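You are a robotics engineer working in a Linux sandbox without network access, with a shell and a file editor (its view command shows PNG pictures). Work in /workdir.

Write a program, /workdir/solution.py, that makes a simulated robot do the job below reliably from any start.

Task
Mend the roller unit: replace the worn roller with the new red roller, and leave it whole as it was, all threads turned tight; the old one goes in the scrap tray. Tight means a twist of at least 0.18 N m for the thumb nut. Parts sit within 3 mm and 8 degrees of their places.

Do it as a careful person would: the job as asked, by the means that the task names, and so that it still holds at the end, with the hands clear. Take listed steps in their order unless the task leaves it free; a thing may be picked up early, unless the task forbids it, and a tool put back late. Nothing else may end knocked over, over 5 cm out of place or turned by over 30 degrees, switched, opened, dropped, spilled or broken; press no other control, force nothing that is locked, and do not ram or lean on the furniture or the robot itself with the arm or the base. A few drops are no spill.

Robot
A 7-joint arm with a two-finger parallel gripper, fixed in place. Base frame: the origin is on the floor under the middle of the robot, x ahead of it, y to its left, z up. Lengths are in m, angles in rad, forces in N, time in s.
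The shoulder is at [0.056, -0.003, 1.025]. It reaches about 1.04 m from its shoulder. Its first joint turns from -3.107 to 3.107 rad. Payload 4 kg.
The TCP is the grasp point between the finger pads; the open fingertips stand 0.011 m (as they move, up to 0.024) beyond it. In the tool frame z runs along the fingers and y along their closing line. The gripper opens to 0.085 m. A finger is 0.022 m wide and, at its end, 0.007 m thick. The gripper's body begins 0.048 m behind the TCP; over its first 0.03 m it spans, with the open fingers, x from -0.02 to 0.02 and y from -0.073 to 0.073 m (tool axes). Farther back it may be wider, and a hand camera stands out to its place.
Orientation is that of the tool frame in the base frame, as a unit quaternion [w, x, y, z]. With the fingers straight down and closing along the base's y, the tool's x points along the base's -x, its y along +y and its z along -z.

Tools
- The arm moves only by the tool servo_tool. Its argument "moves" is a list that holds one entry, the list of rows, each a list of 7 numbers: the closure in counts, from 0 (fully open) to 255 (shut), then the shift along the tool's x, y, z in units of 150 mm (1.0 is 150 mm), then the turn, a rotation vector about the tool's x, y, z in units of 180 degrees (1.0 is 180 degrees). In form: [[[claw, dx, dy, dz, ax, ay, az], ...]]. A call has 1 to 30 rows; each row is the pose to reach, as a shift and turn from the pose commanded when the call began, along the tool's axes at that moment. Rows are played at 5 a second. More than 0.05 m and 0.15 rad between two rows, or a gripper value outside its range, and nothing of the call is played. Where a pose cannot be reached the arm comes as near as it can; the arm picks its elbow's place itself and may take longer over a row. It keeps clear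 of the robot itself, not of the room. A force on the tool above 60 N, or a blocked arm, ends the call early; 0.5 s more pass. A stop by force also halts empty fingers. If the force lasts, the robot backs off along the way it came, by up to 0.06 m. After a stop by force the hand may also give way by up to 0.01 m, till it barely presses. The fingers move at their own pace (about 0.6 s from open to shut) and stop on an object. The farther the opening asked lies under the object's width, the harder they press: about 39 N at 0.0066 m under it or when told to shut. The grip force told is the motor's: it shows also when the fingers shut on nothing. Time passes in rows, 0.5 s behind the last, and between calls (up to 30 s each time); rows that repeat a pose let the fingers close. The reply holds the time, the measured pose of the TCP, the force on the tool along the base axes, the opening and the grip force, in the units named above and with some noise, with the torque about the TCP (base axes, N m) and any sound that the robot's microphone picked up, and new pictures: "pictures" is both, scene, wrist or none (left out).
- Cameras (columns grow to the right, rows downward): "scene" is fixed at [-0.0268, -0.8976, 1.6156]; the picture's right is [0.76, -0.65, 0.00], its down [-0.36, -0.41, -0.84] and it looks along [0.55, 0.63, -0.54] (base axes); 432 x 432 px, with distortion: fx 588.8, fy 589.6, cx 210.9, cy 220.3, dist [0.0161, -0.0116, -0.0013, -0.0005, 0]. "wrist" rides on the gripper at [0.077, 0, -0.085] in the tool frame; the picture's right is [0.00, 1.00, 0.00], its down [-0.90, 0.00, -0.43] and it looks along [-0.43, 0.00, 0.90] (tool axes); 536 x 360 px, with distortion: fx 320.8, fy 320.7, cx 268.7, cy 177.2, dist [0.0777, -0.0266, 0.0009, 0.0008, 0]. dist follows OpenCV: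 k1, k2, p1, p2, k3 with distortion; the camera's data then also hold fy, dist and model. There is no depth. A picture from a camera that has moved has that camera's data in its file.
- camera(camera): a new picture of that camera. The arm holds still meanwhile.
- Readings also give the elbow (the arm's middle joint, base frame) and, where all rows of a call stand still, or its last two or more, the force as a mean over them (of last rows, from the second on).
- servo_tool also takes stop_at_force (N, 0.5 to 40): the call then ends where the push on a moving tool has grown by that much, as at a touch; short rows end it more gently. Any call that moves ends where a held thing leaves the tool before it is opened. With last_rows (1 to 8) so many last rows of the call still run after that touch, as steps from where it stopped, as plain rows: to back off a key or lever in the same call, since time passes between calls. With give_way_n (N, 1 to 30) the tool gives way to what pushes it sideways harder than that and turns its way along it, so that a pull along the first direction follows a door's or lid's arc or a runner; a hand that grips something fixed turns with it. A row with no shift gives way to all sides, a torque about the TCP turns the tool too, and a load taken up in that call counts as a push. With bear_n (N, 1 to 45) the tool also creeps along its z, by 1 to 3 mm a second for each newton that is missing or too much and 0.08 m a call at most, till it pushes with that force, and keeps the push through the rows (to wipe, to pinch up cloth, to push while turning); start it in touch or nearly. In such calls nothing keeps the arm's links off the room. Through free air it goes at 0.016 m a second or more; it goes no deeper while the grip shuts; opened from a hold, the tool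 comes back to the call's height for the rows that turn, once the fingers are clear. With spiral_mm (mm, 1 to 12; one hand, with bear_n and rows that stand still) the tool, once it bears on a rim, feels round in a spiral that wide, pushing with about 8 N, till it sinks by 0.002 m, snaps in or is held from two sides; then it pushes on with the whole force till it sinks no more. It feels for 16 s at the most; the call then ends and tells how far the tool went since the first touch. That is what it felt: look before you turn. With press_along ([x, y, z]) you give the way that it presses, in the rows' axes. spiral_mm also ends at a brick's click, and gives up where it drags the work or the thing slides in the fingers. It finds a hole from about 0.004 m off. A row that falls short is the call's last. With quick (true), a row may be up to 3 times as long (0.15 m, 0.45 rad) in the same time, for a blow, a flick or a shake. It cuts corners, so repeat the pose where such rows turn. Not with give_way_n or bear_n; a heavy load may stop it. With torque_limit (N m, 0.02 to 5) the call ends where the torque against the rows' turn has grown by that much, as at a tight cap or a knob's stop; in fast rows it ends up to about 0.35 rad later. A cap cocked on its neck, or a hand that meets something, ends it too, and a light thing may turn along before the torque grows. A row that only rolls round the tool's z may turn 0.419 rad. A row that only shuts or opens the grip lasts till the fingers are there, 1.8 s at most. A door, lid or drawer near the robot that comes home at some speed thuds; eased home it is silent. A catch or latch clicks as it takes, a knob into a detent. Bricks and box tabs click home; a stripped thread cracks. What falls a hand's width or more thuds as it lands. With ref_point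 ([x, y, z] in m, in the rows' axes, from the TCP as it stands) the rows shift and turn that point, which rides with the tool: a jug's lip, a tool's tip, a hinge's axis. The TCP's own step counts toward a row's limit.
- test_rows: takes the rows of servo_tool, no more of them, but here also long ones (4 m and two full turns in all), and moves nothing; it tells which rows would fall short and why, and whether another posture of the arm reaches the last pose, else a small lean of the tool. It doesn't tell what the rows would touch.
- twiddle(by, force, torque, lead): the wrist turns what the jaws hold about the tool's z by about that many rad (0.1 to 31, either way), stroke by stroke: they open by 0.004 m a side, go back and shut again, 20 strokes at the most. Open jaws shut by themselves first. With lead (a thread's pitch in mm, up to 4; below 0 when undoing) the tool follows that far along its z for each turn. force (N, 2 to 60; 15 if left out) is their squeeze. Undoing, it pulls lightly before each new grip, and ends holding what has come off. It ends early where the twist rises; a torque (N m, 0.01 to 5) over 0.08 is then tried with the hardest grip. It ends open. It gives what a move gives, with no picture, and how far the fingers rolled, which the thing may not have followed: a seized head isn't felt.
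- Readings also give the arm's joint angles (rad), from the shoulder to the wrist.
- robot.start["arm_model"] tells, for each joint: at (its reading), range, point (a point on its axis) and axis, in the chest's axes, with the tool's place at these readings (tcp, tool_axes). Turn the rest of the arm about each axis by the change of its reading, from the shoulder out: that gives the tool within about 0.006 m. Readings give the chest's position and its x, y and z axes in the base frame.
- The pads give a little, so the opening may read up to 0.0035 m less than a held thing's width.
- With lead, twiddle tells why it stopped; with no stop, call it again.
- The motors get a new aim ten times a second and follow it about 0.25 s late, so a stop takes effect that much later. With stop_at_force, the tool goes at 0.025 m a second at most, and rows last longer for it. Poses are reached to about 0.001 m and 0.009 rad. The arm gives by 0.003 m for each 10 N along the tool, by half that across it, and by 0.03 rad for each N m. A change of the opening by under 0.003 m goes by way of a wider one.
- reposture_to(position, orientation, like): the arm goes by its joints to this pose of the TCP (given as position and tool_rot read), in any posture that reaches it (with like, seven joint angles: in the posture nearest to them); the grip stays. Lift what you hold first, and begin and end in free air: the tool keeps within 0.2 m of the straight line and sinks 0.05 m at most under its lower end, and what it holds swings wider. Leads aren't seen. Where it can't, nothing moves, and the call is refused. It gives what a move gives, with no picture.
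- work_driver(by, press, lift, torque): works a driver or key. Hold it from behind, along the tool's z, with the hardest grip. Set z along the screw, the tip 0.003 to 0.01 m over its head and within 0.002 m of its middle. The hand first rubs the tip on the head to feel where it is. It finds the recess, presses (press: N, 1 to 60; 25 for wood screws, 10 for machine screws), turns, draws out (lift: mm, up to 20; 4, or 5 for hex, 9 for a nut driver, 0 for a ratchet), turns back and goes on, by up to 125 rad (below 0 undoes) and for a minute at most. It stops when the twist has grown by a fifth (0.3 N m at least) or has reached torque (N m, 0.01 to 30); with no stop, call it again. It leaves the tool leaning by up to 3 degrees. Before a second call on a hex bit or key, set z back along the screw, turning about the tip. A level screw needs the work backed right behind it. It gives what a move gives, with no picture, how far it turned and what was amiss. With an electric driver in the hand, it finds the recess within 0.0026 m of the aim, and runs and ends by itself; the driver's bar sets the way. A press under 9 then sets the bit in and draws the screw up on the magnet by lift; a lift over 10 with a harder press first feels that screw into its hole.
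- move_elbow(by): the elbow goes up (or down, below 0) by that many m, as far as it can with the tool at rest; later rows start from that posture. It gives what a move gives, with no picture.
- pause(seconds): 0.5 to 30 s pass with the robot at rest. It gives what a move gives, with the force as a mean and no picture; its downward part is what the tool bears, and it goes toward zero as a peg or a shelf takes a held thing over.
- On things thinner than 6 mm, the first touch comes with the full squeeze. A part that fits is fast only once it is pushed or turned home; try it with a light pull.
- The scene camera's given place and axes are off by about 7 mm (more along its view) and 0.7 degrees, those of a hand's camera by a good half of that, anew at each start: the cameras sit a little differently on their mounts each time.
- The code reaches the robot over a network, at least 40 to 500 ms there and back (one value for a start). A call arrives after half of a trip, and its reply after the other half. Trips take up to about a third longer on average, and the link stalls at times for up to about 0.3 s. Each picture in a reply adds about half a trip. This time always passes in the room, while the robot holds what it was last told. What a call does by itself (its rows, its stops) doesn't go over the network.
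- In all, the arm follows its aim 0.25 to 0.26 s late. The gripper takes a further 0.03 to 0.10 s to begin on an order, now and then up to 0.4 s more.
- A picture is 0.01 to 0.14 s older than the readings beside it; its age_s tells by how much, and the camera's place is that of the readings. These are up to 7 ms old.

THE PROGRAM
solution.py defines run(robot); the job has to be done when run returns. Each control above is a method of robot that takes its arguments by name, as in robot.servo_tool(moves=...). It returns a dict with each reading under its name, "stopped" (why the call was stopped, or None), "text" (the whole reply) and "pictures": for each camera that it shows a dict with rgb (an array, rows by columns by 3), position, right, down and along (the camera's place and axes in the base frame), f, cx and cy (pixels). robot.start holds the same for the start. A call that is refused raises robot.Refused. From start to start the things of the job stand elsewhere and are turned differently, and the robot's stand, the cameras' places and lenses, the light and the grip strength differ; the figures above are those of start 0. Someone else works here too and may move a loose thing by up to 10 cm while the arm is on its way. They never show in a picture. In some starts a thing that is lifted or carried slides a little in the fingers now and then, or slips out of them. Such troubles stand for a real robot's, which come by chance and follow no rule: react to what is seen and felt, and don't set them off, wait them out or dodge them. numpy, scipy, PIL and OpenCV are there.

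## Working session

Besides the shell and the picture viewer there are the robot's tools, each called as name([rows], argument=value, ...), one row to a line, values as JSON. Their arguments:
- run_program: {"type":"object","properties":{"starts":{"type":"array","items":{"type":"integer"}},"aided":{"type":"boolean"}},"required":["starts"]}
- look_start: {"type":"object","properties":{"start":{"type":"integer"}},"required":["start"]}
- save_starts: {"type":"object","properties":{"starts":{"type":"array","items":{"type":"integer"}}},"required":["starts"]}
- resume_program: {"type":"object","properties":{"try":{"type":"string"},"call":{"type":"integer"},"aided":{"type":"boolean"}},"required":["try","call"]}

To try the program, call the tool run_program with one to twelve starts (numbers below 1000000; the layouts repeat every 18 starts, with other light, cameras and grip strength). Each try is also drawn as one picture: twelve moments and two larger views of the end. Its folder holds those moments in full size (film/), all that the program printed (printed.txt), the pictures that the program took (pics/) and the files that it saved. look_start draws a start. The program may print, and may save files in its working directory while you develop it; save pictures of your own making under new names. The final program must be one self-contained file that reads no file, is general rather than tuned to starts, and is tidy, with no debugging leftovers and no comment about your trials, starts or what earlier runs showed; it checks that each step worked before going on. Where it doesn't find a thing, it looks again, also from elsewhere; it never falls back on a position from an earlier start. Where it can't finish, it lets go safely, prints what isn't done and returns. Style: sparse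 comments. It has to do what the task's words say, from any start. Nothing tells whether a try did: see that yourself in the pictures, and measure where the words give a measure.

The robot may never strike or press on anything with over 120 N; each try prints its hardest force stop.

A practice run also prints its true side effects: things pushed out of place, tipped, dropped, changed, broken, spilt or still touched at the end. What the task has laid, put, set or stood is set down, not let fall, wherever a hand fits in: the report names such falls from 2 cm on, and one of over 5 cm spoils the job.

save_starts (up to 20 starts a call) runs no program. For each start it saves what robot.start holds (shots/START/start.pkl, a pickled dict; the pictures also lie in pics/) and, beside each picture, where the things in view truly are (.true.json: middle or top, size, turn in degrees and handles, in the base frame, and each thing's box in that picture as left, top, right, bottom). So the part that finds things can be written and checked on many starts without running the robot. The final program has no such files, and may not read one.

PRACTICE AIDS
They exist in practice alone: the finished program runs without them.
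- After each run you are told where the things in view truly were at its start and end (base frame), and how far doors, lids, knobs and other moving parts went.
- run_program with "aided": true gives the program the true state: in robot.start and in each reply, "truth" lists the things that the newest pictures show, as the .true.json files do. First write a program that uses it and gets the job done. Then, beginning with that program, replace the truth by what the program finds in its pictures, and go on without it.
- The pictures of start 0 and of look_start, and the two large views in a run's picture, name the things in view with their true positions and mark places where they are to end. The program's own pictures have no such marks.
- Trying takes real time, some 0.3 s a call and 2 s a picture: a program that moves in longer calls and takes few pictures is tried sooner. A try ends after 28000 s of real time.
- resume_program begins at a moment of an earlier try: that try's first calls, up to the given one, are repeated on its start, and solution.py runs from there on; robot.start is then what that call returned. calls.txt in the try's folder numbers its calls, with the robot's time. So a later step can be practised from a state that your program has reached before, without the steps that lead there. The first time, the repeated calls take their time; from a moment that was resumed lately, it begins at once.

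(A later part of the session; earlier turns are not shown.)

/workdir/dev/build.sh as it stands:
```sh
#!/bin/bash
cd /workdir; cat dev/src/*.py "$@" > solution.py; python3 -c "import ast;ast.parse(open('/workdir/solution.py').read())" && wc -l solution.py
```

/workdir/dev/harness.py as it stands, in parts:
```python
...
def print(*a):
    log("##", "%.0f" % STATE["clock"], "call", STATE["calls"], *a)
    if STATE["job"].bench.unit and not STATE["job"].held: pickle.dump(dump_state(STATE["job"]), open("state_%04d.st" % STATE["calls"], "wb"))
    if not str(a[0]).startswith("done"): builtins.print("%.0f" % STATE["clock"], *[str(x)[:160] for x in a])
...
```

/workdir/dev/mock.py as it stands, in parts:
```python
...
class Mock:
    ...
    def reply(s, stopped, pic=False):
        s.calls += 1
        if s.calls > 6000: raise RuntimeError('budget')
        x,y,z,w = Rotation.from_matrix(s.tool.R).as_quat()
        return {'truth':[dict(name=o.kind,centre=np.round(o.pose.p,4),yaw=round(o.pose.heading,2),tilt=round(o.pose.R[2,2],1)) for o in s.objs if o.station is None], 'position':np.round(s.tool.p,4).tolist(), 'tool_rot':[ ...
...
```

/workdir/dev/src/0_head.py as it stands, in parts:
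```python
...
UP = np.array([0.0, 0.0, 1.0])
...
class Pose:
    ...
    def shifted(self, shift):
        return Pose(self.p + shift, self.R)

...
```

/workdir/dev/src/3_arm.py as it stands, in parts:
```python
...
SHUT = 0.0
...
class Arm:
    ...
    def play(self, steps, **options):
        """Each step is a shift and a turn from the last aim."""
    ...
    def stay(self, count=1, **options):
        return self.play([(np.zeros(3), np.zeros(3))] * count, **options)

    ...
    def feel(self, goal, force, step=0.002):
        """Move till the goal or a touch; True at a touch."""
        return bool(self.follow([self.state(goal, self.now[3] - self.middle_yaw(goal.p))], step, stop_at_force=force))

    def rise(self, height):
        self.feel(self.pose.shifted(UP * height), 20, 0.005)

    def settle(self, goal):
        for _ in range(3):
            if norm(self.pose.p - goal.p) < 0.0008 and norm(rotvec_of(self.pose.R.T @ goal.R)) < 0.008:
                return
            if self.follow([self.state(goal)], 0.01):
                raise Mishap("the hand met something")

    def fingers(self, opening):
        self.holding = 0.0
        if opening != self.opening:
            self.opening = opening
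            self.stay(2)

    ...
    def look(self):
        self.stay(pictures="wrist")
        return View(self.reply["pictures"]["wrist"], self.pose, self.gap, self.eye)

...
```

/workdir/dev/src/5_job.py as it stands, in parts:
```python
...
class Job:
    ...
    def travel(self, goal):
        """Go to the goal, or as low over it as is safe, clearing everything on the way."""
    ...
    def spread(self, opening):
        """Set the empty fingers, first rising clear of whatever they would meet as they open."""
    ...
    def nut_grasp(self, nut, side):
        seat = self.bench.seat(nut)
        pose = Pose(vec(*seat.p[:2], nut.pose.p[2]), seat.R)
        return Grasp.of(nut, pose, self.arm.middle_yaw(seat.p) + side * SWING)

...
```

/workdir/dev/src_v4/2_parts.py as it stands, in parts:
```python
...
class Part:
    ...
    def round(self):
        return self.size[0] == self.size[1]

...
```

run_program(starts=[100,101,102,103,104,105,106,107,108,109,110,111])

```text
start 100: the program ran to its end; ended at 1205 s after 472 calls; force stops 0; side effects: none; picture: runs/031_start100/film.png
truly, at the start (base frame, m): red roller middle [0.77, 0.051, 0.765], turned -84.0 degrees; knurled roller middle [0.71, 0.0, 0.791], turned -90.0 degrees; guide roller middle [0.71, -0.044, 0.791], turned -90.0 degrees; top plate middle [0.71, 0.0, 0.834], turned -90.0 degrees; finger guard middle [0.71, 0.0, 0.855], turned -90.0 degrees; spacer sleeve middle [0.71, 0.088, 0.838], turned -90.0 degrees; spacer sleeve middle [0.71, -0.088, 0.838], turned -90.0 degrees; thumb nut middle [0.71, 0.088, 0.857], turned -90.0 degrees; thumb nut middle [0.71, -0.088, 0.857], turned -90.0 degrees; worn roller middle [0.71, 0.044, 0.791], turned -90.0 degrees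; unit scrap top [0.62, 0.264, 0.744], turned -127.0 degrees
truly, at the end (base frame, m): red roller middle [0.71, 0.044, 0.791], turned -159.0 degrees; knurled roller middle [0.71, 0.0, 0.791], turned -90.0 degrees; guide roller middle [0.71, -0.044, 0.791], turned -90.0 degrees; top plate middle [0.71, 0.0, 0.834], turned -90.0 degrees; finger guard middle [0.711, 0.001, 0.855], turned -90.0 degrees; spacer sleeve middle [0.711, 0.088, 0.838], turned -90.0 degrees; spacer sleeve middle [0.711, -0.088, 0.838], turned -90.0 degrees; thumb nut middle [0.71, 0.088, 0.857], turned -109.0 degrees; thumb nut middle [0.71, -0.088, 0.857], turned -122.0 degrees; worn roller middle [0.62, 0.263, 0.769], turned -37.0 degrees; unit scrap top [0.62, 0.264, 0.744], turned -127.0 degrees; scrap tray middle [0.62, 0.264, 0.759], turned -127.0 degrees
done: find the unit, the tray and the red roller
done: take off the left thumb nut
done: take off the right thumb nut
done: take off the finger guard
done: take off the left spacer sleeve
done: take off the right spacer sleeve
done: take off the top plate
done: tell which roller is worn
done: take off the thrust collar
done: put the worn roller in the scrap tray
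done: fit the red roller
done: fit the thrust collar
done: fit the top plate
done: fit the right spacer sleeve
done: fit the left spacer sleeve
done: fit the finger guard
done: fit the right thumb nut
done: fit the left thumb nut
done: tighten the left thumb nut
done: tighten the right thumb nut
done: check the finished unit
done: check the scrap tray

start 101: the program ran to its end; ended at 1129 s after 461 calls; force stops 0; side effects: none; picture: runs/031_start101/film.png
truly, at the start (base frame, m): red roller middle [0.65, -0.098, 0.765], turned 138.0 degrees; knurled roller middle [0.56, -0.15, 0.791], turned -90.0 degrees; guide roller middle [0.56, -0.194, 0.791], turned -90.0 degrees; top plate middle [0.56, -0.15, 0.834], turned -90.0 degrees; finger guard middle [0.56, -0.15, 0.855], turned -90.0 degrees; spacer sleeve middle [0.56, -0.238, 0.838], turned -90.0 degrees; thumb nut middle [0.56, -0.062, 0.857], turned -90.0 degrees; thumb nut middle [0.56, -0.238, 0.857], turned -90.0 degrees; worn roller middle [0.56, -0.106, 0.791], turned -90.0 degrees; unit scrap top [0.468, 0.118, 0.744], turned -121.0 degrees
truly, at the end (base frame, m): red roller middle [0.56, -0.106, 0.791], turned 138.0 degrees; knurled roller middle [0.56, -0.15, 0.791], turned -90.0 degrees; guide roller middle [0.56, -0.194, 0.791], turned -90.0 degrees; top plate middle [0.56, -0.15, 0.834], turned -90.0 degrees; finger guard middle [0.56, -0.15, 0.855], turned -90.0 degrees; spacer sleeve middle [0.56, -0.238, 0.838], turned -90.0 degrees; thumb nut middle [0.56, -0.062, 0.857], turned -117.0 degrees; thumb nut middle [0.56, -0.238, 0.857], turned -111.0 degrees; worn roller middle [0.467, 0.118, 0.769], turned -31.0 degrees; unit scrap top [0.468,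 0.118, 0.744], turned -121.0 degrees; scrap tray middle [0.468, 0.118, 0.759], turned -121.0 degrees
done: find the unit, the tray and the red roller
done: take off the left thumb nut
done: take off the right thumb nut
done: take off the finger guard
done: take off the left spacer sleeve
done: take off the right spacer sleeve
done: take off the top plate
done: tell which roller is worn
done: take off the thrust collar
done: put the worn roller in the scrap tray
done: fit the red roller
done: fit the thrust collar
top plate: it has slid in the fingers
done: fit the top plate
done: fit the right spacer sleeve
done: fit the left spacer sleeve
done: fit the finger guard
done: fit the right thumb nut
done: fit the left thumb nut
done: tighten the left thumb nut
done: tighten the right thumb nut
done: check the finished unit
done: check the scrap tray

start 102: the program ran to its end; ended at 1045 s after 448 calls; force stops 0; side effects: none; picture: runs/031_start102/film.png
truly, at the start (base frame, m): red roller middle [0.771, 0.023, 0.765], turned 121.0 degrees; knurled roller middle [0.66, -0.1, 0.791], turned -90.0 degrees; guide roller middle [0.66, -0.144, 0.791], turned -90.0 degrees; top plate middle [0.66, -0.1, 0.834], turned -90.0 degrees; finger guard middle [0.66, -0.1, 0.855], turned -90.0 degrees; spacer sleeve middle [0.66, -0.012, 0.838], turned -90.0 degrees; thumb nut middle [0.66, -0.012, 0.857], turned -90.0 degrees; thumb nut middle [0.66, -0.188, 0.857], turned -90.0 degrees; worn roller middle [0.66, -0.056, 0.791], turned -90.0 degrees; unit scrap top [0.729, 0.267, 0.744], turned -84.0 degrees
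truly, at the end (base frame, m): red roller middle [0.66, -0.056, 0.791], turned 121.0 degrees; knurled roller middle [0.66, -0.1, 0.791], turned -90.0 degrees; guide roller middle [0.66, -0.144, 0.791], turned -90.0 degrees; top plate middle [0.66, -0.101, 0.834], turned -90.0 degrees; finger guard middle [0.661, -0.1, 0.855], turned -90.0 degrees; spacer sleeve middle [0.661, -0.012, 0.838], turned -90.0 degrees; thumb nut middle [0.66, -0.012, 0.857], turned -110.0 degrees; thumb nut middle [0.66, -0.188, 0.857], turned 91.0 degrees; worn roller middle [0.731, 0.271, 0.769], turned 7.0 degrees; unit scrap top [0.729, 0.267, 0.744], turned -84.0 degrees; scrap tray middle [0.729, 0.267, 0.759], turned -84.0 degrees; roller unit leaflet middle [0.945, -0.082, 0.873], turned -89.0 degrees
done: find the unit, the tray and the red roller
done: take off the left thumb nut
done: take off the right thumb nut
done: take off the finger guard
done: take off the left spacer sleeve
done: take off the right spacer sleeve
done: take off the top plate
done: tell which roller is worn
done: take off the thrust collar
done: put the worn roller in the scrap tray
done: fit the red roller
done: fit the thrust collar
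done: fit the top plate
done: fit the right spacer sleeve
done: fit the left spacer sleeve
done: fit the finger guard
done: fit the right thumb nut
done: fit the left thumb nut
done: tighten the left thumb nut
done: tighten the right thumb nut
done: check the finished unit
done: check the scrap tray

start 103: the program ran to its end; ended at 1161 s after 488 calls; force stops 0; side effects: none; picture: runs/031_start103/film.png
truly, at the start (base frame, m): red roller middle [0.673, -0.295, 0.765], turned 159.0 degrees; knurled roller middle [0.71, -0.05, 0.791], turned -90.0 degrees; guide roller middle [0.71, -0.094, 0.791], turned -90.0 degrees; top plate middle [0.71, -0.05, 0.834], turned -90.0 degrees; finger guard middle [0.71, -0.05, 0.855], turned -90.0 degrees; spacer sleeve middle [0.71, -0.138, 0.838], turned -90.0 degrees; thumb nut middle [0.71, 0.038, 0.857], turned -90.0 degrees; thumb nut middle [0.71, -0.138, 0.857], turned -90.0 degrees; worn roller middle [0.71, -0.006, 0.791], turned -90.0 degrees; unit scrap top [0.612, 0.299, 0.744], turned -95.0 degrees
truly, at the end (base frame, m): red roller middle [0.71, -0.006, 0.791], turned 159.0 degrees; knurled roller middle [0.71, -0.05, 0.791], turned -90.0 degrees; guide roller middle [0.71, -0.094, 0.791], turned -90.0 degrees; top plate middle [0.709, -0.049, 0.834], turned -90.0 degrees; finger guard middle [0.711, -0.05, 0.855], turned -90.0 degrees; thumb nut middle [0.71, 0.038, 0.857], turned -107.0 degrees; thumb nut middle [0.71, -0.138, 0.857], turned -122.0 degrees; worn roller middle [0.611, 0.299, 0.769], turned -5.0 degrees; unit scrap top [0.612, 0.299, 0.744], turned -95.0 degrees; scrap tray middle [0.612, 0.299, 0.759], turned -95.0 degrees
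done: find the unit, the tray and the red roller
done: take off the left thumb nut
done: take off the right thumb nut
done: take off the finger guard
done: take off the left spacer sleeve
done: take off the right spacer sleeve
done: take off the top plate
done: tell which roller is worn
done: take off the thrust collar
done: put the worn roller in the scrap tray
done: fit the red roller
done: fit the thrust collar
done: fit the top plate
done: fit the right spacer sleeve
done: fit the left spacer sleeve
done: fit the finger guard
done: fit the right thumb nut
done: fit the left thumb nut
done: tighten the left thumb nut
done: tighten the right thumb nut
done: check the finished unit
done: check the scrap tray

start 104: the program ran to its end; ended at 1192 s after 468 calls; force stops 0; side effects: none; picture: runs/031_start104/film.png
truly, at the start (base frame, m): red roller middle [0.743, -0.356, 0.765], turned -101.0 degrees; knurled roller middle [0.66, -0.05, 0.791], turned -90.0 degrees; guide roller middle [0.66, -0.094, 0.791], turned -90.0 degrees; top plate middle [0.66, -0.05, 0.834], turned -90.0 degrees; finger guard middle [0.66, -0.05, 0.855], turned -90.0 degrees; thumb nut middle [0.66, 0.038, 0.857], turned -90.0 degrees; thumb nut middle [0.66, -0.138, 0.857], turned -90.0 degrees; worn roller middle [0.66, -0.006, 0.791], turned -90.0 degrees; unit scrap top [0.759, 0.233, 0.744], turned -72.0 degrees
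truly, at the end (base frame, m): red roller middle [0.66, -0.006, 0.791], turned -131.0 degrees; knurled roller middle [0.66, -0.05, 0.791], turned -90.0 degrees; guide roller middle [0.66, -0.094, 0.791], turned -90.0 degrees; top plate middle [0.66, -0.05, 0.834], turned -90.0 degrees; finger guard middle [0.66, -0.049, 0.855], turned -90.0 degrees; thumb nut middle [0.66, 0.038, 0.857], turned -107.0 degrees; thumb nut middle [0.66, -0.138, 0.857], turned -126.0 degrees; worn roller middle [0.763, 0.234, 0.769], turned 18.0 degrees; unit scrap top [0.759, 0.233, 0.744], turned -72.0 degrees; scrap tray middle [0.759, 0.233, 0.759], turned -72.0 degrees; roller unit leaflet middle [0.902, -0.143, 0.873], turned -92.0 degrees
done: find the unit, the tray and the red roller
done: take off the left thumb nut
done: take off the right thumb nut
done: take off the finger guard
done: take off the left spacer sleeve
done: take off the right spacer sleeve
done: take off the top plate
done: tell which roller is worn
done: take off the thrust collar
done: put the worn roller in the scrap tray
done: fit the red roller
done: fit the thrust collar
done: fit the top plate
done: fit the right spacer sleeve
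done: fit the left spacer sleeve
done: fit the finger guard
done: fit the right thumb nut
done: fit the left thumb nut
done: tighten the left thumb nut
done: tighten the right thumb nut
done: check the finished unit
done: check the scrap tray

start 105: the program ran to its end; ended at 1146 s after 497 calls; force stops 0; side effects: none; picture: runs/031_start105/film.png
truly, at the start (base frame, m): red roller middle [0.637, -0.308, 0.765], turned -60.0 degrees; knurled roller middle [0.66, -0.05, 0.791], turned -90.0 degrees; guide roller middle [0.66, -0.094, 0.791], turned -90.0 degrees; top plate middle [0.66, -0.05, 0.834], turned -90.0 degrees; finger guard middle [0.66, -0.05, 0.855], turned -90.0 degrees; thumb nut middle [0.66, 0.038, 0.857], turned -90.0 degrees; thumb nut middle [0.66, -0.138, 0.857], turned -90.0 degrees; worn roller middle [0.66, -0.006, 0.791], turned -90.0 degrees; unit scrap top [0.73, 0.177, 0.744], turned -81.0 degrees; scrap tray middle [0.73, 0.177, 0.759], turned -81.0 degrees
truly, at the end (base frame, m): red roller middle [0.66, -0.006, 0.791], turned -63.0 degrees; knurled roller middle [0.66, -0.05, 0.791], turned -90.0 degrees; guide roller middle [0.66, -0.094, 0.791], turned -90.0 degrees; top plate middle [0.661, -0.051, 0.834], turned -90.0 degrees; finger guard middle [0.661, -0.051, 0.855], turned -90.0 degrees; thumb nut middle [0.66, 0.038, 0.857], turned -100.0 degrees; thumb nut middle [0.66, -0.138, 0.857], turned -127.0 degrees; worn roller middle [0.73, 0.177, 0.769], turned 8.0 degrees; unit scrap top [0.73, 0.177, 0.744], turned -81.0 degrees; scrap tray middle [0.73, 0.177, 0.759], turned -81.0 degrees; roller unit leaflet middle [0.982, -0.008, 0.873], turned -93.0 degrees
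done: find the unit, the tray and the red roller
done: take off the left thumb nut
done: take off the right thumb nut
done: take off the finger guard
done: take off the left spacer sleeve
done: take off the right spacer sleeve
done: take off the top plate
done: tell which roller is worn
done: take off the thrust collar
done: put the worn roller in the scrap tray
red roller: the arm falls short
done: fit the red roller
done: fit the thrust collar
done: fit the top plate
done: fit the right spacer sleeve
done: fit the left spacer sleeve
done: fit the finger guard
done: fit the right thumb nut
left thumb nut: it slipped out of the fingers
done: fit the left thumb nut
done: tighten the left thumb nut
done: tighten the right thumb nut
done: check the finished unit
done: check the scrap tray

start 106: the program ran to its end; ended at 1167 s after 497 calls; force stops 0; side effects: none; picture: runs/031_start106/film.png
truly, at the start (base frame, m): red roller middle [0.677, -0.191, 0.765], turned -125.0 degrees; knurled roller middle [0.61, -0.15, 0.791], turned -90.0 degrees; guide roller middle [0.61, -0.194, 0.791], turned -90.0 degrees; top plate middle [0.61, -0.15, 0.834], turned -90.0 degrees; finger guard middle [0.61, -0.15, 0.855], turned -90.0 degrees; thumb nut middle [0.61, -0.062, 0.857], turned -90.0 degrees; thumb nut middle [0.61, -0.238, 0.857], turned -90.0 degrees; worn roller middle [0.61, -0.106, 0.791], turned -90.0 degrees; unit scrap top [0.502, 0.099, 0.744], turned -58.0 degrees; scrap tray middle [0.502, 0.099, 0.759], turned -58.0 degrees
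truly, at the end (base frame, m): red roller middle [0.61, -0.106, 0.791], turned -170.0 degrees; knurled roller middle [0.61, -0.15, 0.791], turned -90.0 degrees; guide roller middle [0.61, -0.194, 0.791], turned -90.0 degrees; top plate middle [0.609, -0.15, 0.834], turned -90.0 degrees; finger guard middle [0.611, -0.15, 0.855], turned -90.0 degrees; thumb nut middle [0.61, -0.062, 0.857], turned -114.0 degrees; thumb nut middle [0.61, -0.238, 0.857], turned 81.0 degrees; worn roller middle [0.502, 0.098, 0.769], turned 32.0 degrees; unit scrap top [0.502, 0.099, 0.744], turned -58.0 degrees; scrap tray middle [0.502, 0.099, 0.759], turned -58.0 degrees; roller unit leaflet middle [0.86, -0.047, 0.873], turned -82.0 degrees
done: find the unit, the tray and the red roller
done: take off the left thumb nut
done: take off the right thumb nut
finger guard: it slipped out of the fingers
done: take off the finger guard
done: take off the left spacer sleeve
done: take off the right spacer sleeve
done: take off the top plate
done: tell which roller is worn
done: take off the thrust collar
done: put the worn roller in the scrap tray
done: fit the red roller
done: fit the thrust collar
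done: fit the top plate
done: fit the right spacer sleeve
done: fit the left spacer sleeve
done: fit the finger guard
done: fit the right thumb nut
done: fit the left thumb nut
done: tighten the left thumb nut
done: tighten the right thumb nut
done: check the finished unit
done: check the scrap tray

start 107: the program ran to its end; ended at 1143 s after 469 calls; force stops 0; side effects: none; picture: runs/031_start107/film.png
truly, at the start (base frame, m): red roller middle [0.522, -0.375, 0.765], turned -32.0 degrees; knurled roller middle [0.66, -0.1, 0.791], turned -90.0 degrees; guide roller middle [0.66, -0.144, 0.791], turned -90.0 degrees; top plate middle [0.66, -0.1, 0.834], turned -90.0 degrees; finger guard middle [0.66, -0.1, 0.855], turned -90.0 degrees; thumb nut middle [0.66, -0.012, 0.857], turned -90.0 degrees; thumb nut middle [0.66, -0.188, 0.857], turned -90.0 degrees; worn roller middle [0.66, -0.056, 0.791], turned -90.0 degrees; unit scrap top [0.62, 0.2, 0.744], turned -97.0 degrees
truly, at the end (base frame, m): red roller middle [0.66, -0.056, 0.791], turned -32.0 degrees; knurled roller middle [0.66, -0.1, 0.791], turned -90.0 degrees; guide roller middle [0.66, -0.144, 0.791], turned -90.0 degrees; top plate middle [0.661, -0.1, 0.834], turned -90.0 degrees; finger guard middle [0.661, -0.1, 0.855], turned -90.0 degrees; thumb nut middle [0.66, -0.012, 0.857], turned -117.0 degrees; thumb nut middle [0.66, -0.188, 0.857], turned 84.0 degrees; worn roller middle [0.619, 0.201, 0.769], turned -6.0 degrees; unit scrap top [0.62, 0.2, 0.744], turned -97.0 degrees; scrap tray middle [0.62, 0.2, 0.759], turned -97.0 degrees
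done: find the unit, the tray and the red roller
done: take off the left thumb nut
done: take off the right thumb nut
done: take off the finger guard
done: take off the left spacer sleeve
done: take off the right spacer sleeve
done: take off the top plate
done: tell which roller is worn
done: take off the thrust collar
done: put the worn roller in the scrap tray
done: fit the red roller
done: fit the thrust collar
done: fit the top plate
done: fit the right spacer sleeve
done: fit the left spacer sleeve
done: fit the finger guard
done: fit the right thumb nut
done: fit the left thumb nut
done: tighten the left thumb nut
done: tighten the right thumb nut
done: check the finished unit
done: check the scrap tray

start 108: the program ran to its end; ended at 1167 s after 500 calls; force stops 0; side effects: none; picture: runs/031_start108/film.png
truly, at the start (base frame, m): red roller middle [0.772, -0.369, 0.765], turned 7.0 degrees; knurled roller middle [0.71, -0.15, 0.791], turned -90.0 degrees; guide roller middle [0.71, -0.194, 0.791], turned -90.0 degrees; top plate middle [0.71, -0.15, 0.834], turned -90.0 degrees; finger guard middle [0.71, -0.15, 0.855], turned -90.0 degrees; spacer sleeve middle [0.71, -0.238, 0.838], turned -90.0 degrees; thumb nut middle [0.71, -0.062, 0.857], turned -90.0 degrees; thumb nut middle [0.71, -0.238, 0.857], turned -90.0 degrees; worn roller middle [0.71, -0.106, 0.791], turned -90.0 degrees; unit scrap top [0.617, 0.114, 0.744], turned -71.0 degrees
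truly, at the end (base frame, m): red roller middle [0.71, -0.106, 0.791], turned -23.0 degrees; knurled roller middle [0.71, -0.15, 0.791], turned -90.0 degrees; guide roller middle [0.71, -0.194, 0.791], turned -90.0 degrees; top plate middle [0.71, -0.15, 0.834], turned -90.0 degrees; finger guard middle [0.71, -0.15, 0.855], turned -90.0 degrees; spacer sleeve middle [0.71, -0.239, 0.838], turned -90.0 degrees; thumb nut middle [0.71, -0.062, 0.857], turned -117.0 degrees; thumb nut middle [0.71, -0.238, 0.857], turned 91.0 degrees; worn roller middle [0.618, 0.11, 0.769], turned 19.0 degrees; unit scrap top [0.617, 0.114, 0.744], turned -71.0 degrees; scrap tray middle [0.617, 0.114, 0.759], turned -71.0 degrees; roller unit leaflet middle [0.969, -0.122, 0.873], turned -87.0 degrees
done: find the unit, the tray and the red roller
done: take off the left thumb nut
done: take off the right thumb nut
done: take off the finger guard
done: take off the left spacer sleeve
done: take off the right spacer sleeve
done: take off the top plate
done: tell which roller is worn
done: take off the thrust collar
done: put the worn roller in the scrap tray
done: fit the red roller
thrust collar: the fingers did not close on it
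done: fit the thrust collar
done: fit the top plate
done: fit the right spacer sleeve
done: fit the left spacer sleeve
done: fit the finger guard
done: fit the right thumb nut
done: fit the left thumb nut
done: tighten the left thumb nut
done: tighten the right thumb nut
done: check the finished unit
done: check the scrap tray

start 109: the program ran to its end; ended at 1078 s after 472 calls; force stops 0; side effects: none; picture: runs/031_start109/film.png
truly, at the start (base frame, m): red roller middle [0.456, -0.273, 0.765], turned 166.0 degrees; knurled roller middle [0.66, -0.05, 0.791], turned -90.0 degrees; guide roller middle [0.66, -0.094, 0.791], turned -90.0 degrees; top plate middle [0.66, -0.05, 0.834], turned -90.0 degrees; finger guard middle [0.66, -0.05, 0.855], turned -90.0 degrees; spacer sleeve middle [0.66, -0.138, 0.838], turned -90.0 degrees; thumb nut middle [0.66, 0.038, 0.857], turned -90.0 degrees; thumb nut middle [0.66, -0.138, 0.857], turned -90.0 degrees; worn roller middle [0.66, -0.006, 0.791], turned -90.0 degrees; unit scrap top [0.539, 0.19, 0.744], turned -119.0 degrees; scrap tray middle [0.539, 0.19, 0.759], turned -119.0 degrees; roller unit leaflet middle [0.848, -0.005, 0.873], turned -89.0 degrees
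truly, at the end (base frame, m): red roller middle [0.66, -0.006, 0.791], turned 166.0 degrees; knurled roller middle [0.66, -0.05, 0.791], turned -90.0 degrees; guide roller middle [0.66, -0.094, 0.791], turned -90.0 degrees; top plate middle [0.66, -0.051, 0.834], turned -90.0 degrees; finger guard middle [0.66, -0.049, 0.855], turned -90.0 degrees; spacer sleeve middle [0.659, -0.137, 0.838], turned -90.0 degrees; thumb nut middle [0.66, 0.038, 0.857], turned -110.0 degrees; thumb nut middle [0.66, -0.138, 0.857], turned -119.0 degrees; worn roller middle [0.539, 0.189, 0.769], turned -30.0 degrees; unit scrap top [0.539, 0.19, 0.744], turned -119.0 degrees; scrap tray middle [0.539, 0.19, 0.759], turned -119.0 degrees; roller unit leaflet middle [0.848, -0.005, 0.873], turned -89.0 degrees
done: find the unit, the tray and the red roller
done: take off the left thumb nut
done: take off the right thumb nut
done: take off the finger guard
done: take off the left spacer sleeve
done: take off the right spacer sleeve
done: take off the top plate
done: tell which roller is worn
done: take off the thrust collar
done: put the worn roller in the scrap tray
done: fit the red roller
done: fit the thrust collar
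done: fit the top plate
done: fit the right spacer sleeve
done: fit the left spacer sleeve
done: fit the finger guard
done: fit the right thumb nut
done: fit the left thumb nut
done: tighten the left thumb nut
done: tighten the right thumb nut
done: check the finished unit
done: check the scrap tray

start 110: the program ran to its end; ended at 1082 s after 456 calls; force stops 0; side effects: none; picture: runs/031_start110/film.png
truly, at the start (base frame, m): red roller middle [0.651, -0.205, 0.765], turned 111.0 degrees; knurled roller middle [0.56, -0.05, 0.791], turned -90.0 degrees; guide roller middle [0.56, -0.094, 0.791], turned -90.0 degrees; top plate middle [0.56, -0.05, 0.834], turned -90.0 degrees; finger guard middle [0.56, -0.05, 0.855], turned -90.0 degrees; thumb nut middle [0.56, 0.038, 0.857], turned -90.0 degrees; thumb nut middle [0.56, -0.138, 0.857], turned -90.0 degrees; worn roller middle [0.56, -0.006, 0.791], turned -90.0 degrees; unit scrap top [0.423, 0.223, 0.744], turned -83.0 degrees; scrap tray middle [0.423, 0.223, 0.759], turned -83.0 degrees
truly, at the end (base frame, m): red roller middle [0.56, -0.006, 0.791], turned 111.0 degrees; knurled roller middle [0.56, -0.05, 0.791], turned -90.0 degrees; guide roller middle [0.56, -0.094, 0.791], turned -90.0 degrees; top plate middle [0.56, -0.05, 0.834], turned -90.0 degrees; finger guard middle [0.56, -0.05, 0.855], turned -90.0 degrees; thumb nut middle [0.56, 0.038, 0.857], turned -107.0 degrees; thumb nut middle [0.56, -0.138, 0.857], turned -125.0 degrees; worn roller middle [0.422, 0.227, 0.769], turned 7.0 degrees; unit scrap top [0.423, 0.223, 0.744], turned -83.0 degrees; scrap tray middle [0.423, 0.223, 0.759], turned -83.0 degrees
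done: find the unit, the tray and the red roller
done: take off the left thumb nut
done: take off the right thumb nut
done: take off the finger guard
done: take off the left spacer sleeve
done: take off the right spacer sleeve
done: take off the top plate
done: tell which roller is worn
done: take off the thrust collar
done: put the worn roller in the scrap tray
done: fit the red roller
done: fit the thrust collar
done: fit the top plate
done: fit the right spacer sleeve
done: fit the left spacer sleeve
done: fit the finger guard
done: fit the right thumb nut
done: fit the left thumb nut
done: tighten the left thumb nut
done: tighten the right thumb nut
done: check the finished unit
done: check the scrap tray

start 111: the program ran to its end; ended at 1173 s after 463 calls; force stops 0; side effects: none; picture: runs/031_start111/film.png
truly, at the start (base frame, m): red roller middle [0.669, -0.258, 0.765], turned 137.0 degrees; knurled roller middle [0.66, -0.05, 0.791], turned -90.0 degrees; guide roller middle [0.66, -0.094, 0.791], turned -90.0 degrees; top plate middle [0.66, -0.05, 0.834], turned -90.0 degrees; finger guard middle [0.66, -0.05, 0.855], turned -90.0 degrees; spacer sleeve middle [0.66, 0.038, 0.838], turned -90.0 degrees; spacer sleeve middle [0.66, -0.138, 0.838], turned -90.0 degrees; thumb nut middle [0.66, 0.038, 0.857], turned -90.0 degrees; thumb nut middle [0.66, -0.138, 0.857], turned -90.0 degrees; worn roller middle [0.66, -0.006, 0.791], turned -90.0 degrees; unit scrap top [0.627, 0.278, 0.744], turned -81.0 degrees
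truly, at the end (base frame, m): red roller middle [0.66, -0.006, 0.791], turned 137.0 degrees; knurled roller middle [0.66, -0.05, 0.791], turned -90.0 degrees; guide roller middle [0.66, -0.094, 0.791], turned -90.0 degrees; top plate middle [0.66, -0.051, 0.834], turned -90.0 degrees; finger guard middle [0.661, -0.05, 0.855], turned -90.0 degrees; thumb nut middle [0.66, 0.038, 0.857], turned -108.0 degrees; thumb nut middle [0.66, -0.138, 0.857], turned -124.0 degrees; worn roller middle [0.625, 0.281, 0.769], turned 9.0 degrees; unit scrap top [0.627, 0.278, 0.744], turned -81.0 degrees; scrap tray middle [0.627, 0.278, 0.759], turned -81.0 degrees
done: find the unit, the tray and the red roller
done: take off the left thumb nut
done: take off the right thumb nut
done: take off the finger guard
done: take off the left spacer sleeve
done: take off the right spacer sleeve
done: take off the top plate
done: tell which roller is worn
done: take off the thrust collar
done: put the worn roller in the scrap tray
done: fit the red roller
done: fit the thrust collar
done: fit the top plate
done: fit the right spacer sleeve
done: fit the left spacer sleeve
done: fit the finger guard
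done: fit the right thumb nut
done: fit the left thumb nut
done: tighten the left thumb nut
done: tighten the right thumb nut
done: check the finished unit
done: check the scrap tray
```

```bash
cd /workdir; cmp solution.py dev/clean_v5.py && echo same; ls runs/031_start105 runs/031_start105/film; ls runs/031_start105/pics | tail -12; grep -n twiddle runs/031_start105/calls.txt | cut -c1-330; head -3 runs/031_start105/calls.txt | cut -c1-300
```

```text
same
runs/031_start105:
calls.txt
film
film.png
pics
printed.txt
solution.py

runs/031_start105/film:
00_0s.png
01_46s.png
02_86s.png
03_127s.png
04_193s.png
05_273s.png
06_382s.png
07_525s.png
08_721s.png
09_842s.png
10_987s.png
11_1146s.png
477_wrist.json
477_wrist.png
483_wrist.json
483_wrist.png
520_wrist.json
520_wrist.png
545_wrist.json
545_wrist.png
547_wrist.json
547_wrist.png
550_wrist.json
550_wrist.png
470:470 1070.4 s twiddle
473:473 1085.6 s twiddle
482:482 1108.3 s twiddle
486:486 1122.9 s twiddle
1 1.0 s servo_tool
2 13.7 s reposture_to
3 16.1 s servo_tool
```

View /workdir/runs/031_start105/film.png

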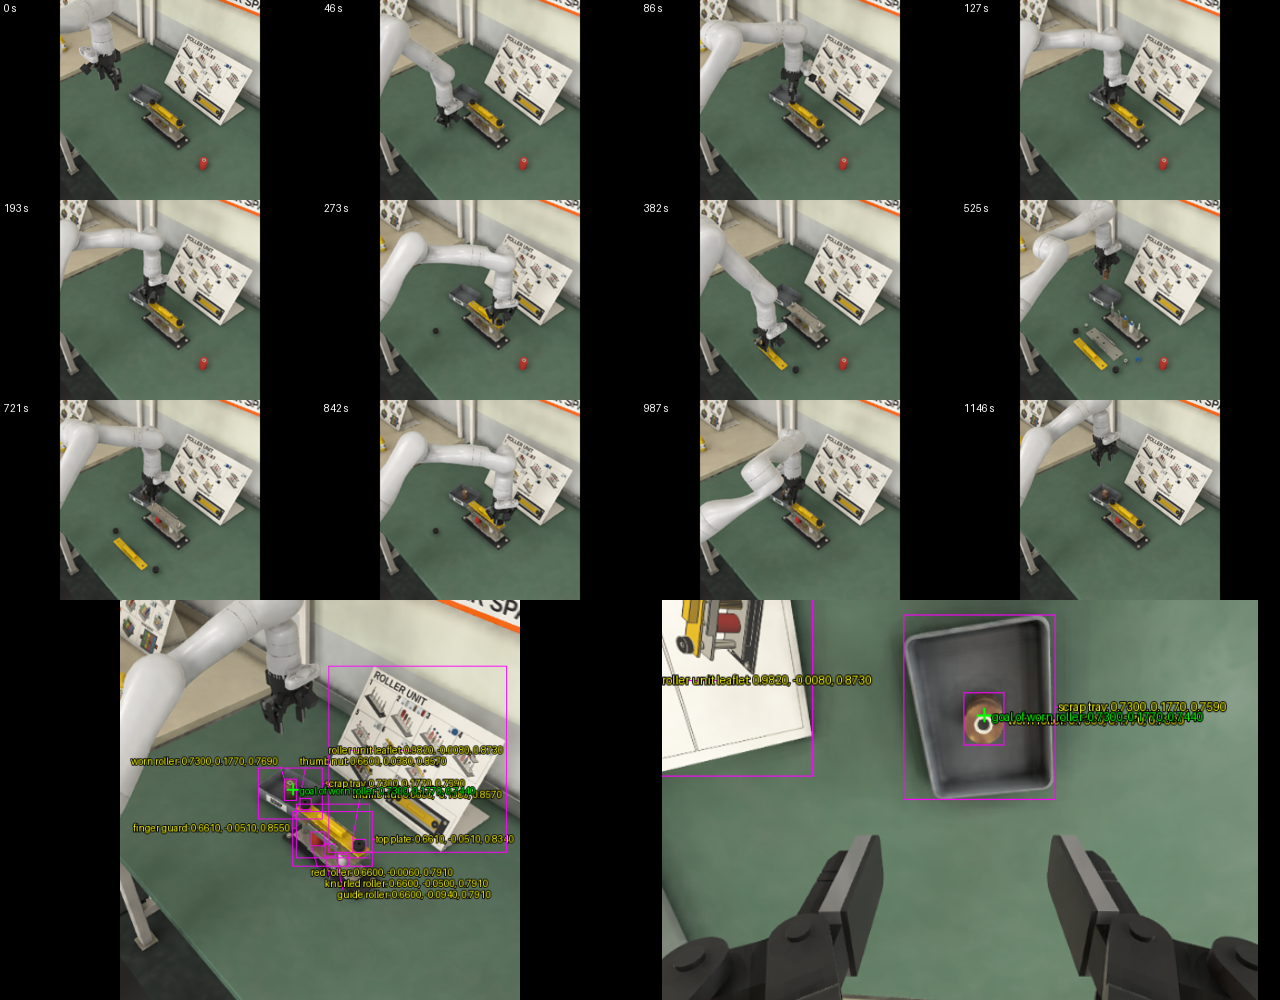

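```bash
cd /workdir; for r in 028_start1 028_start2 028_start13 028_start15 028_start17; do echo == $r; grep "twiddle" runs/$r/log.txt | sed 's/.*yaw/yaw/; s/J\[[^]]*\]//' | cut -c1-260; grep "PIC.*inspect" runs/$r/log.txt | tail -1 | tr ';' '\n' | grep nut; done; for s in 102 106 107 108 100; do echo $s $(grep twiddle runs/031_start$s/calls.txt | cut -d' ' -f1,2 | tr '\n' ';'); done
```

```text
== 028_start1
yaw -2.539 tilt 0.004  F [0.1, 0.4, -0.1] M [-0.01, 0.02, 0.01] gap 0.0415 0.1 STOP the twist at the wrist rose to the torque asked for fingers rolled: 0.471 strokes: 2
yaw 3.027 tilt 0.003  F [0.0, 1.0, 0.0] M [0.03, -0.01, -0.01] gap 0.0407 0.0 STOP the twist at the wrist rose to the torque asked for fingers rolled: 0.017 strokes: 2
yaw 2.486 tilt 0.003  F [-1.0, 0.0, -0.5] M [0.02, 0.02, -0.02] gap 0.041 0.1 STOP the twist at the wrist rose to the torque asked for fingers rolled: 0.192 strokes: 2
yaw 2.505 tilt 0.004  F [0.2, 1.5, 0.2] M [0.0, -0.02, 0.01] gap 0.0418 0.0 STOP the twist at the wrist rose to the torque asked for fingers rolled: 0.384 strokes: 2
 thumb nut [0.66, 0.038, 0.857] y-115.0 t0
 thumb nut [0.66, -0.138, 0.857] y-73.0 t0
== 028_start2
yaw 2.841 tilt 0.004  F [0.7, 0.1, -0.6] M [-0.01, 0.03, -0.04] gap 0.041 0.2 STOP the twist at the wrist rose to the torque asked for fingers rolled: 0.297 strokes: 2
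yaw 2.883 tilt 0.008  F [-0.4, -0.5, -0.6] M [0.03, -0.03, 0.0] gap 0.0419 0.1 STOP the twist at the wrist rose to the torque asked for fingers rolled: 0.262 strokes: 2
yaw 2.428 tilt 0.003  F [-0.3, 1.1, 0.4] M [0.0, -0.02, -0.04] gap 0.0418 0.1 STOP the twist at the wrist rose to the torque asked for fingers rolled: 0.367 strokes: 2
yaw 2.698 tilt 0.006  F [-0.9, -0.3, 0.5] M [0.0, 0.02, -0.02] gap 0.0418 0.1 STOP the twist at the wrist rose to the torque asked for fingers rolled: 0.017 strokes: 2
 thumb nut [0.56, 0.038, 0.857] y-124.0 t0
 thumb nut [0.56, -0.138, 0.857] y84.0 t0
== 028_start13
yaw 2.806 tilt 0.004  F [0.1, 0.3, 0.1] M [0.03, 0.02, 0.01] gap 0.0414 0.1 STOP the twist at the wrist rose to the torque asked for fingers rolled: 0.192 strokes: 2
yaw 2.907 tilt 0.002  F [0.1, 0.0, -0.5] M [0.03, 0.04, 0.01] gap 0.0419 0.1 STOP the twist at the wrist rose to the torque asked for fingers rolled: 0.017 strokes: 2
yaw 2.295 tilt 0.006  F [-0.6, -0.6, -0.3] M [-0.01, 0.01, -0.02] gap 0.0418 0.1 STOP the twist at the wrist rose to the torque asked for fingers rolled: 0.436 strokes: 2
yaw 2.853 tilt 0.003  F [0.4, 0.5, 0.3] M [0.02, 0.06, -0.02] gap 0.0406 0.1 STOP the twist at the wrist rose to the torque asked for fingers rolled: 0.017 strokes: 2
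 thumb nut [0.71, 0.038, 0.857] y-121.0 t0
 thumb nut [0.71, -0.138, 0.857] y-53.0 t0
== 028_start15
yaw 2.865 tilt 0.004  F [0.5, 0.6, 0.1] M [0.02, -0.02, -0.01] gap 0.0419 0.0 STOP the twist at the wrist rose to the torque asked for fingers rolled: 0.192 strokes: 2
yaw 2.953 tilt 0.006  F [-0.3, -0.5, 0.3] M [0.01, -0.01, -0.01] gap 0.0416 0.1 STOP the twist at the wrist rose to the torque asked for fingers rolled: 0.017 strokes: 2
yaw 2.441 tilt 0.004  F [0.3, 0.7, 0.3] M [-0.03, -0.04, 0.0] gap 0.0417 0.0 STOP the twist at the wrist rose to the torque asked for fingers rolled: 0.297 strokes: 2
yaw 2.772 tilt 0.002  F [0.9, 0.0, 0.0] M [0.02, -0.02, -0.01] gap 0.0411 0.1 STOP the twist at the wrist rose to the torque asked for fingers rolled: 0.017 strokes: 2
 thumb nut [0.66, 0.038, 0.857] y-119.0 t0
 thumb nut [0.66, -0.138, 0.857] y-125.0 t0
== 028_start17
yaw 2.636 tilt 0.002  F [0.4, 0.0, 0.0] M [0.0, 0.0, -0.04] gap 0.0414 0.1 STOP the twist at the wrist rose to the torque asked for fingers rolled: 0.192 strokes: 2
yaw 3.096 tilt 0.004  F [-0.7, 0.0, -0.1] M [-0.01, -0.01, -0.01] gap 0.0415 0.1 STOP the twist at the wrist rose to the torque asked for fingers rolled: 0.017 strokes: 2
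yaw 2.422 tilt 0.004  F [0.1, 0.6, 0.1] M [-0.01, -0.04, 0.0] gap 0.041 0.1 STOP the twist at the wrist rose to the torque asked for fingers rolled: 0.297 strokes: 2
yaw 2.800 tilt 0.008  F [1.0, 0.2, -0.5] M [-0.01, 0.0, 0.0] gap 0.0416 0.0 STOP the twist at the wrist rose to the torque asked for fingers rolled: 0.035 strokes: 2
 thumb nut [0.66, -0.012, 0.857] y56.0 t0
 thumb nut [0.66, -0.188, 0.857] y90.0 t0
102 425 973.0;428 989.4;434 1008.6;437 1021.9;
106 471 1094.7;474 1108.0;481 1128.7;486 1143.5;
107 444 1062.0;447 1080.7;455 1103.5;458 1117.7;
108 473 1093.8;478 1109.0;486 1130.7;489 1143.8;
100 447 1122.9;452 1138.8;458 1160.1;461 1179.6;
```

```bash
cd /workdir; cat > /tmp/f.py <<'E'
import cv2,glob,numpy as np,sys
ims=[]
for r in sys.argv[1:]:
    f=sorted(glob.glob('/workdir/runs/%s/film/*.png'%r))[-1]; im=cv2.imread(f); im=cv2.resize(im,(400,400),interpolation=cv2.INTER_CUBIC)
    cv2.putText(im,r,(3,14),0,.5,(0,255,255),1); ims.append(im)
while len(ims)%4: ims.append(ims[0]*0)
cv2.imwrite('/tmp/b.png',np.vstack([np.hstack(ims[k:k+4]) for k in range(0,len(ims),4)]))
E
python3 /tmp/f.py $(ls runs | grep ^031_)
```

```text
(no output)
```

View /tmp/b.png

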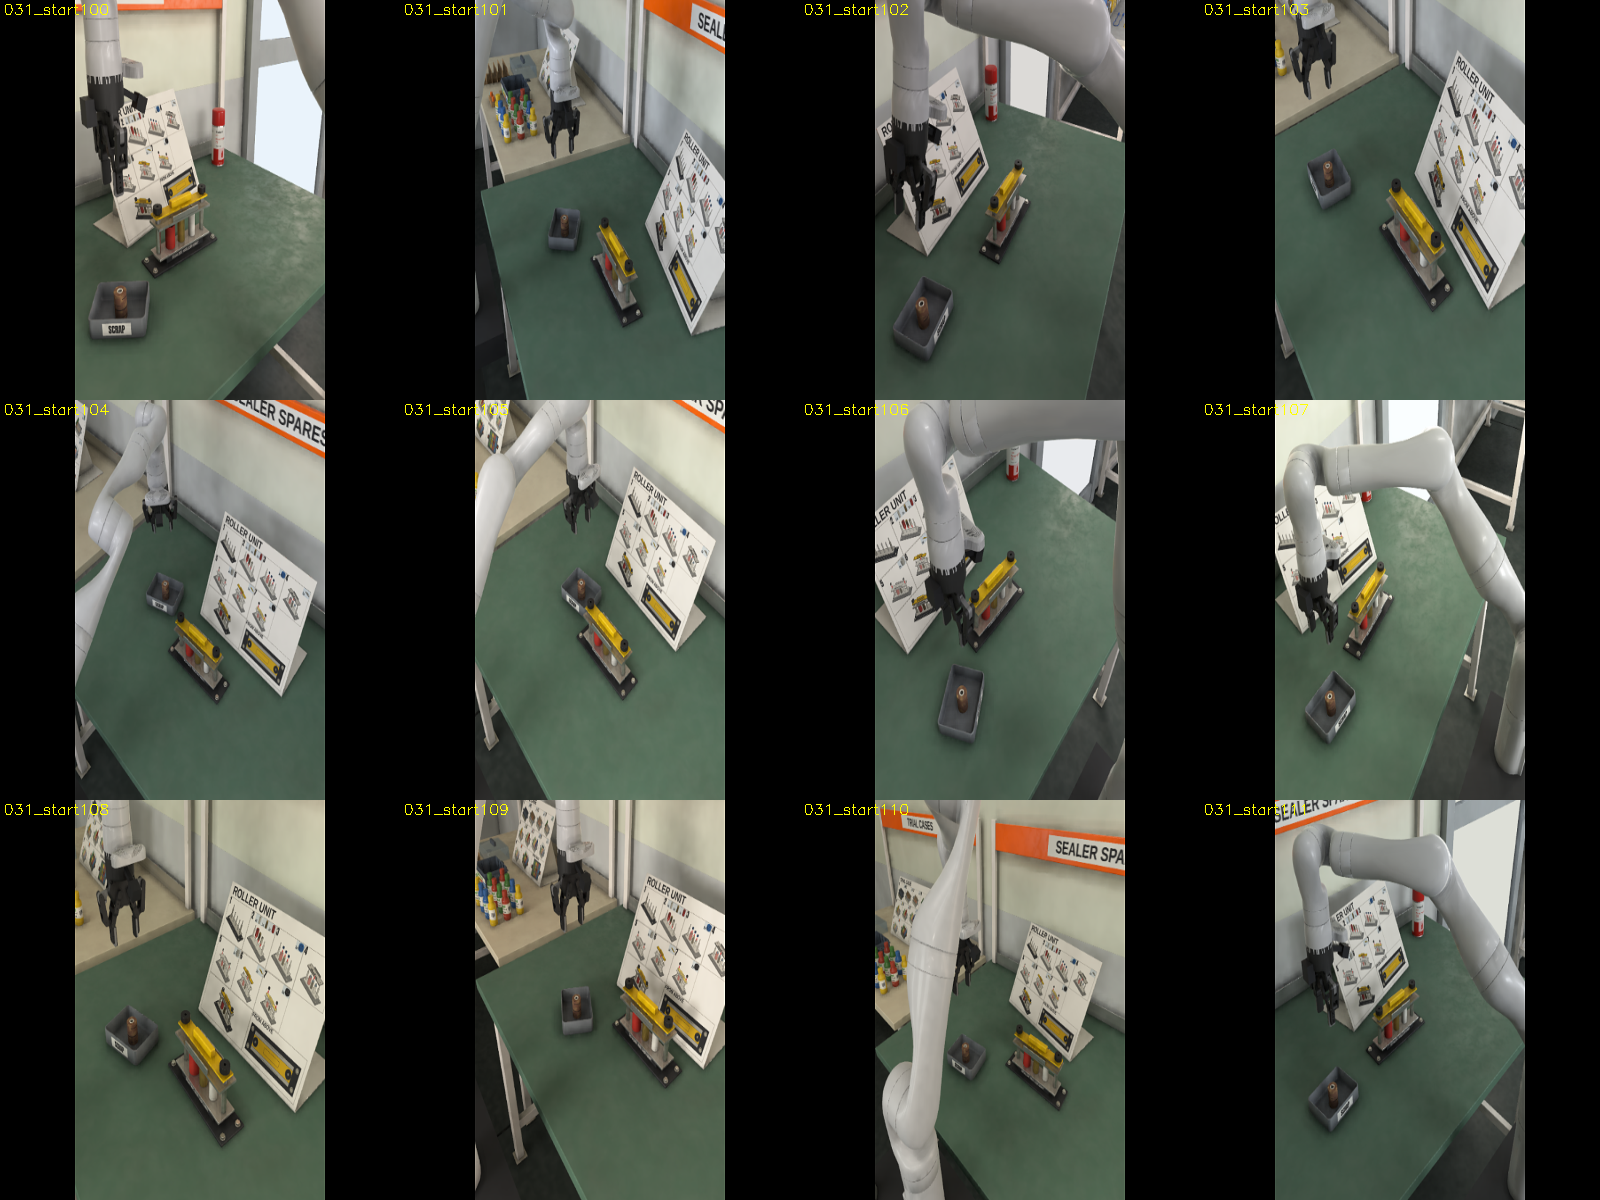

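```bash
cd /workdir; cat > dev/measure.py <<'E'
_withdraw = Job.withdraw
def _measure(self):
    arm = self.arm
    for nut in self.nuts:
        grasp = self.nut_grasp(nut, 0).pose
        self.spread(nut.width + 0.014); self.travel(grasp.shifted(UP * 0.035))
        def yaws():
            arm.look(); return [(t.get("centre"), t.get("yaw")) for t in arm.reply.get("truth") or [] if "nut" in t["name"]]
        before = yaws(); self.travel(grasp); arm.feel(grasp, 6, 0.004); arm.settle(grasp); arm.fingers(SHUT)
        arm.stay(4); zero, seen = arm.reply["moment"][2], []
        for k in range(12):
            arm.play([(np.zeros(3), UP * 0.006)] * 4); seen.append(round(arm.reply["moment"][2] - zero, 2))
            if abs(seen[-1]) > 0.24: break
        arm.fingers(nut.width + 0.014); arm.rise(0.035)
        builtins.print(nut.name, "twist", seen, before, yaws())
    _withdraw(self)
Job.withdraw = _measure
E
dev/build.sh dev/harness.py dev/measure.py
```

```text
1930 solution.py
```

run_program(starts=[105,107], aided=true)

```text
start 105: the program ran to its end; ended at 1132 s after 506 calls; force stops 0; side effects: none; picture: runs/032_start105/film.png
truly, at the start (base frame, m): red roller middle [0.637, -0.308, 0.765], turned -60.0 degrees; knurled roller middle [0.66, -0.05, 0.791], turned -90.0 degrees; guide roller middle [0.66, -0.094, 0.791], turned -90.0 degrees; top plate middle [0.66, -0.05, 0.834], turned -90.0 degrees; finger guard middle [0.66, -0.05, 0.855], turned -90.0 degrees; thumb nut middle [0.66, 0.038, 0.857], turned -90.0 degrees; thumb nut middle [0.66, -0.138, 0.857], turned -90.0 degrees; worn roller middle [0.66, -0.006, 0.791], turned -90.0 degrees; unit scrap top [0.73, 0.177, 0.744], turned -81.0 degrees; scrap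 tray middle [0.73, 0.177, 0.759], turned -81.0 degrees
truly, at the end (base frame, m): red roller middle [0.66, -0.006, 0.791], turned -55.0 degrees; knurled roller middle [0.66, -0.05, 0.791], turned -90.0 degrees; guide roller middle [0.66, -0.094, 0.791], turned -90.0 degrees; top plate middle [0.66, -0.051, 0.834], turned -90.0 degrees; finger guard middle [0.661, -0.05, 0.855], turned -90.0 degrees; thumb nut middle [0.66, 0.038, 0.857], turned -107.0 degrees; thumb nut middle [0.66, -0.138, 0.857], turned -123.0 degrees; worn roller middle [0.729, 0.177, 0.769], turned 8.0 degrees; unit scrap top [0.73, 0.177, 0.744], turned -81.0 degrees; roller unit leaflet middle [0.982, -0.008, 0.873], turned -93.0 degrees; scrap tray middle [0.73, 0.177, 0.759], turned -81.0 degrees
left thumb nut twist [-0.17, 0.17, -0.13, 0.13, 0.16, 0.01, -0.01, -0.04, 0.0, 0.26] [([0.66, 0.038, 0.857], -107.0), ([0.66, -0.138, 0.857], -123.0)] [([0.66, 0.038, 0.857], -107.0), ([0.66, -0.138, 0.857], -123.0)]
right thumb nut twist [0.31] [([0.66, 0.038, 0.857], -107.0), ([0.66, -0.138, 0.857], -123.0)] [([0.66, 0.038, 0.857], -107.0), ([0.66, -0.138, 0.857], -123.0)]
clock 1132 calls 506 pics 61

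start 107: the program ran to its end; ended at 1175 s after 492 calls; force stops 0; side effects: none; picture: runs/032_start107/film.png
truly, at the start (base frame, m): red roller middle [0.522, -0.375, 0.765], turned -32.0 degrees; knurled roller middle [0.66, -0.1, 0.791], turned -90.0 degrees; guide roller middle [0.66, -0.144, 0.791], turned -90.0 degrees; top plate middle [0.66, -0.1, 0.834], turned -90.0 degrees; finger guard middle [0.66, -0.1, 0.855], turned -90.0 degrees; thumb nut middle [0.66, -0.012, 0.857], turned -90.0 degrees; thumb nut middle [0.66, -0.188, 0.857], turned -90.0 degrees; worn roller middle [0.66, -0.056, 0.791], turned -90.0 degrees; unit scrap top [0.62, 0.2, 0.744], turned -97.0 degrees
truly, at the end (base frame, m): red roller middle [0.66, -0.056, 0.791], turned -32.0 degrees; knurled roller middle [0.66, -0.1, 0.791], turned -90.0 degrees; guide roller middle [0.66, -0.144, 0.791], turned -90.0 degrees; top plate middle [0.66, -0.1, 0.834], turned -90.0 degrees; finger guard middle [0.66, -0.099, 0.855], turned -90.0 degrees; thumb nut middle [0.66, -0.012, 0.857], turned -115.0 degrees; thumb nut middle [0.66, -0.188, 0.857], turned 90.0 degrees; worn roller middle [0.62, 0.203, 0.769], turned -7.0 degrees; unit scrap top [0.62, 0.2, 0.744], turned -97.0 degrees; roller unit leaflet middle [0.918, -0.154, 0.873], turned -102.0 degrees
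left thumb nut twist [-0.01, -0.04, 0.11, 0.0, 0.18, 0.02, 0.05, 0.17, -0.14, -0.05, -0.06, 0.17] [([0.66, -0.012, 0.857], -116.0), ([0.66, -0.188, 0.857], 91.0)] [([0.66, -0.012, 0.857], -115.0), ([0.66, -0.188, 0.857], 91.0)]
right thumb nut twist [-0.12, 0.04, 0.23, 0.14, 0.13, 0.24, -0.02, 0.25] [([0.66, -0.012, 0.857], -115.0), ([0.66, -0.188, 0.857], 91.0)] [([0.66, -0.012, 0.857], -115.0), ([0.66, -0.188, 0.857], 90.0)]
clock 1175 calls 492 pics 59
```

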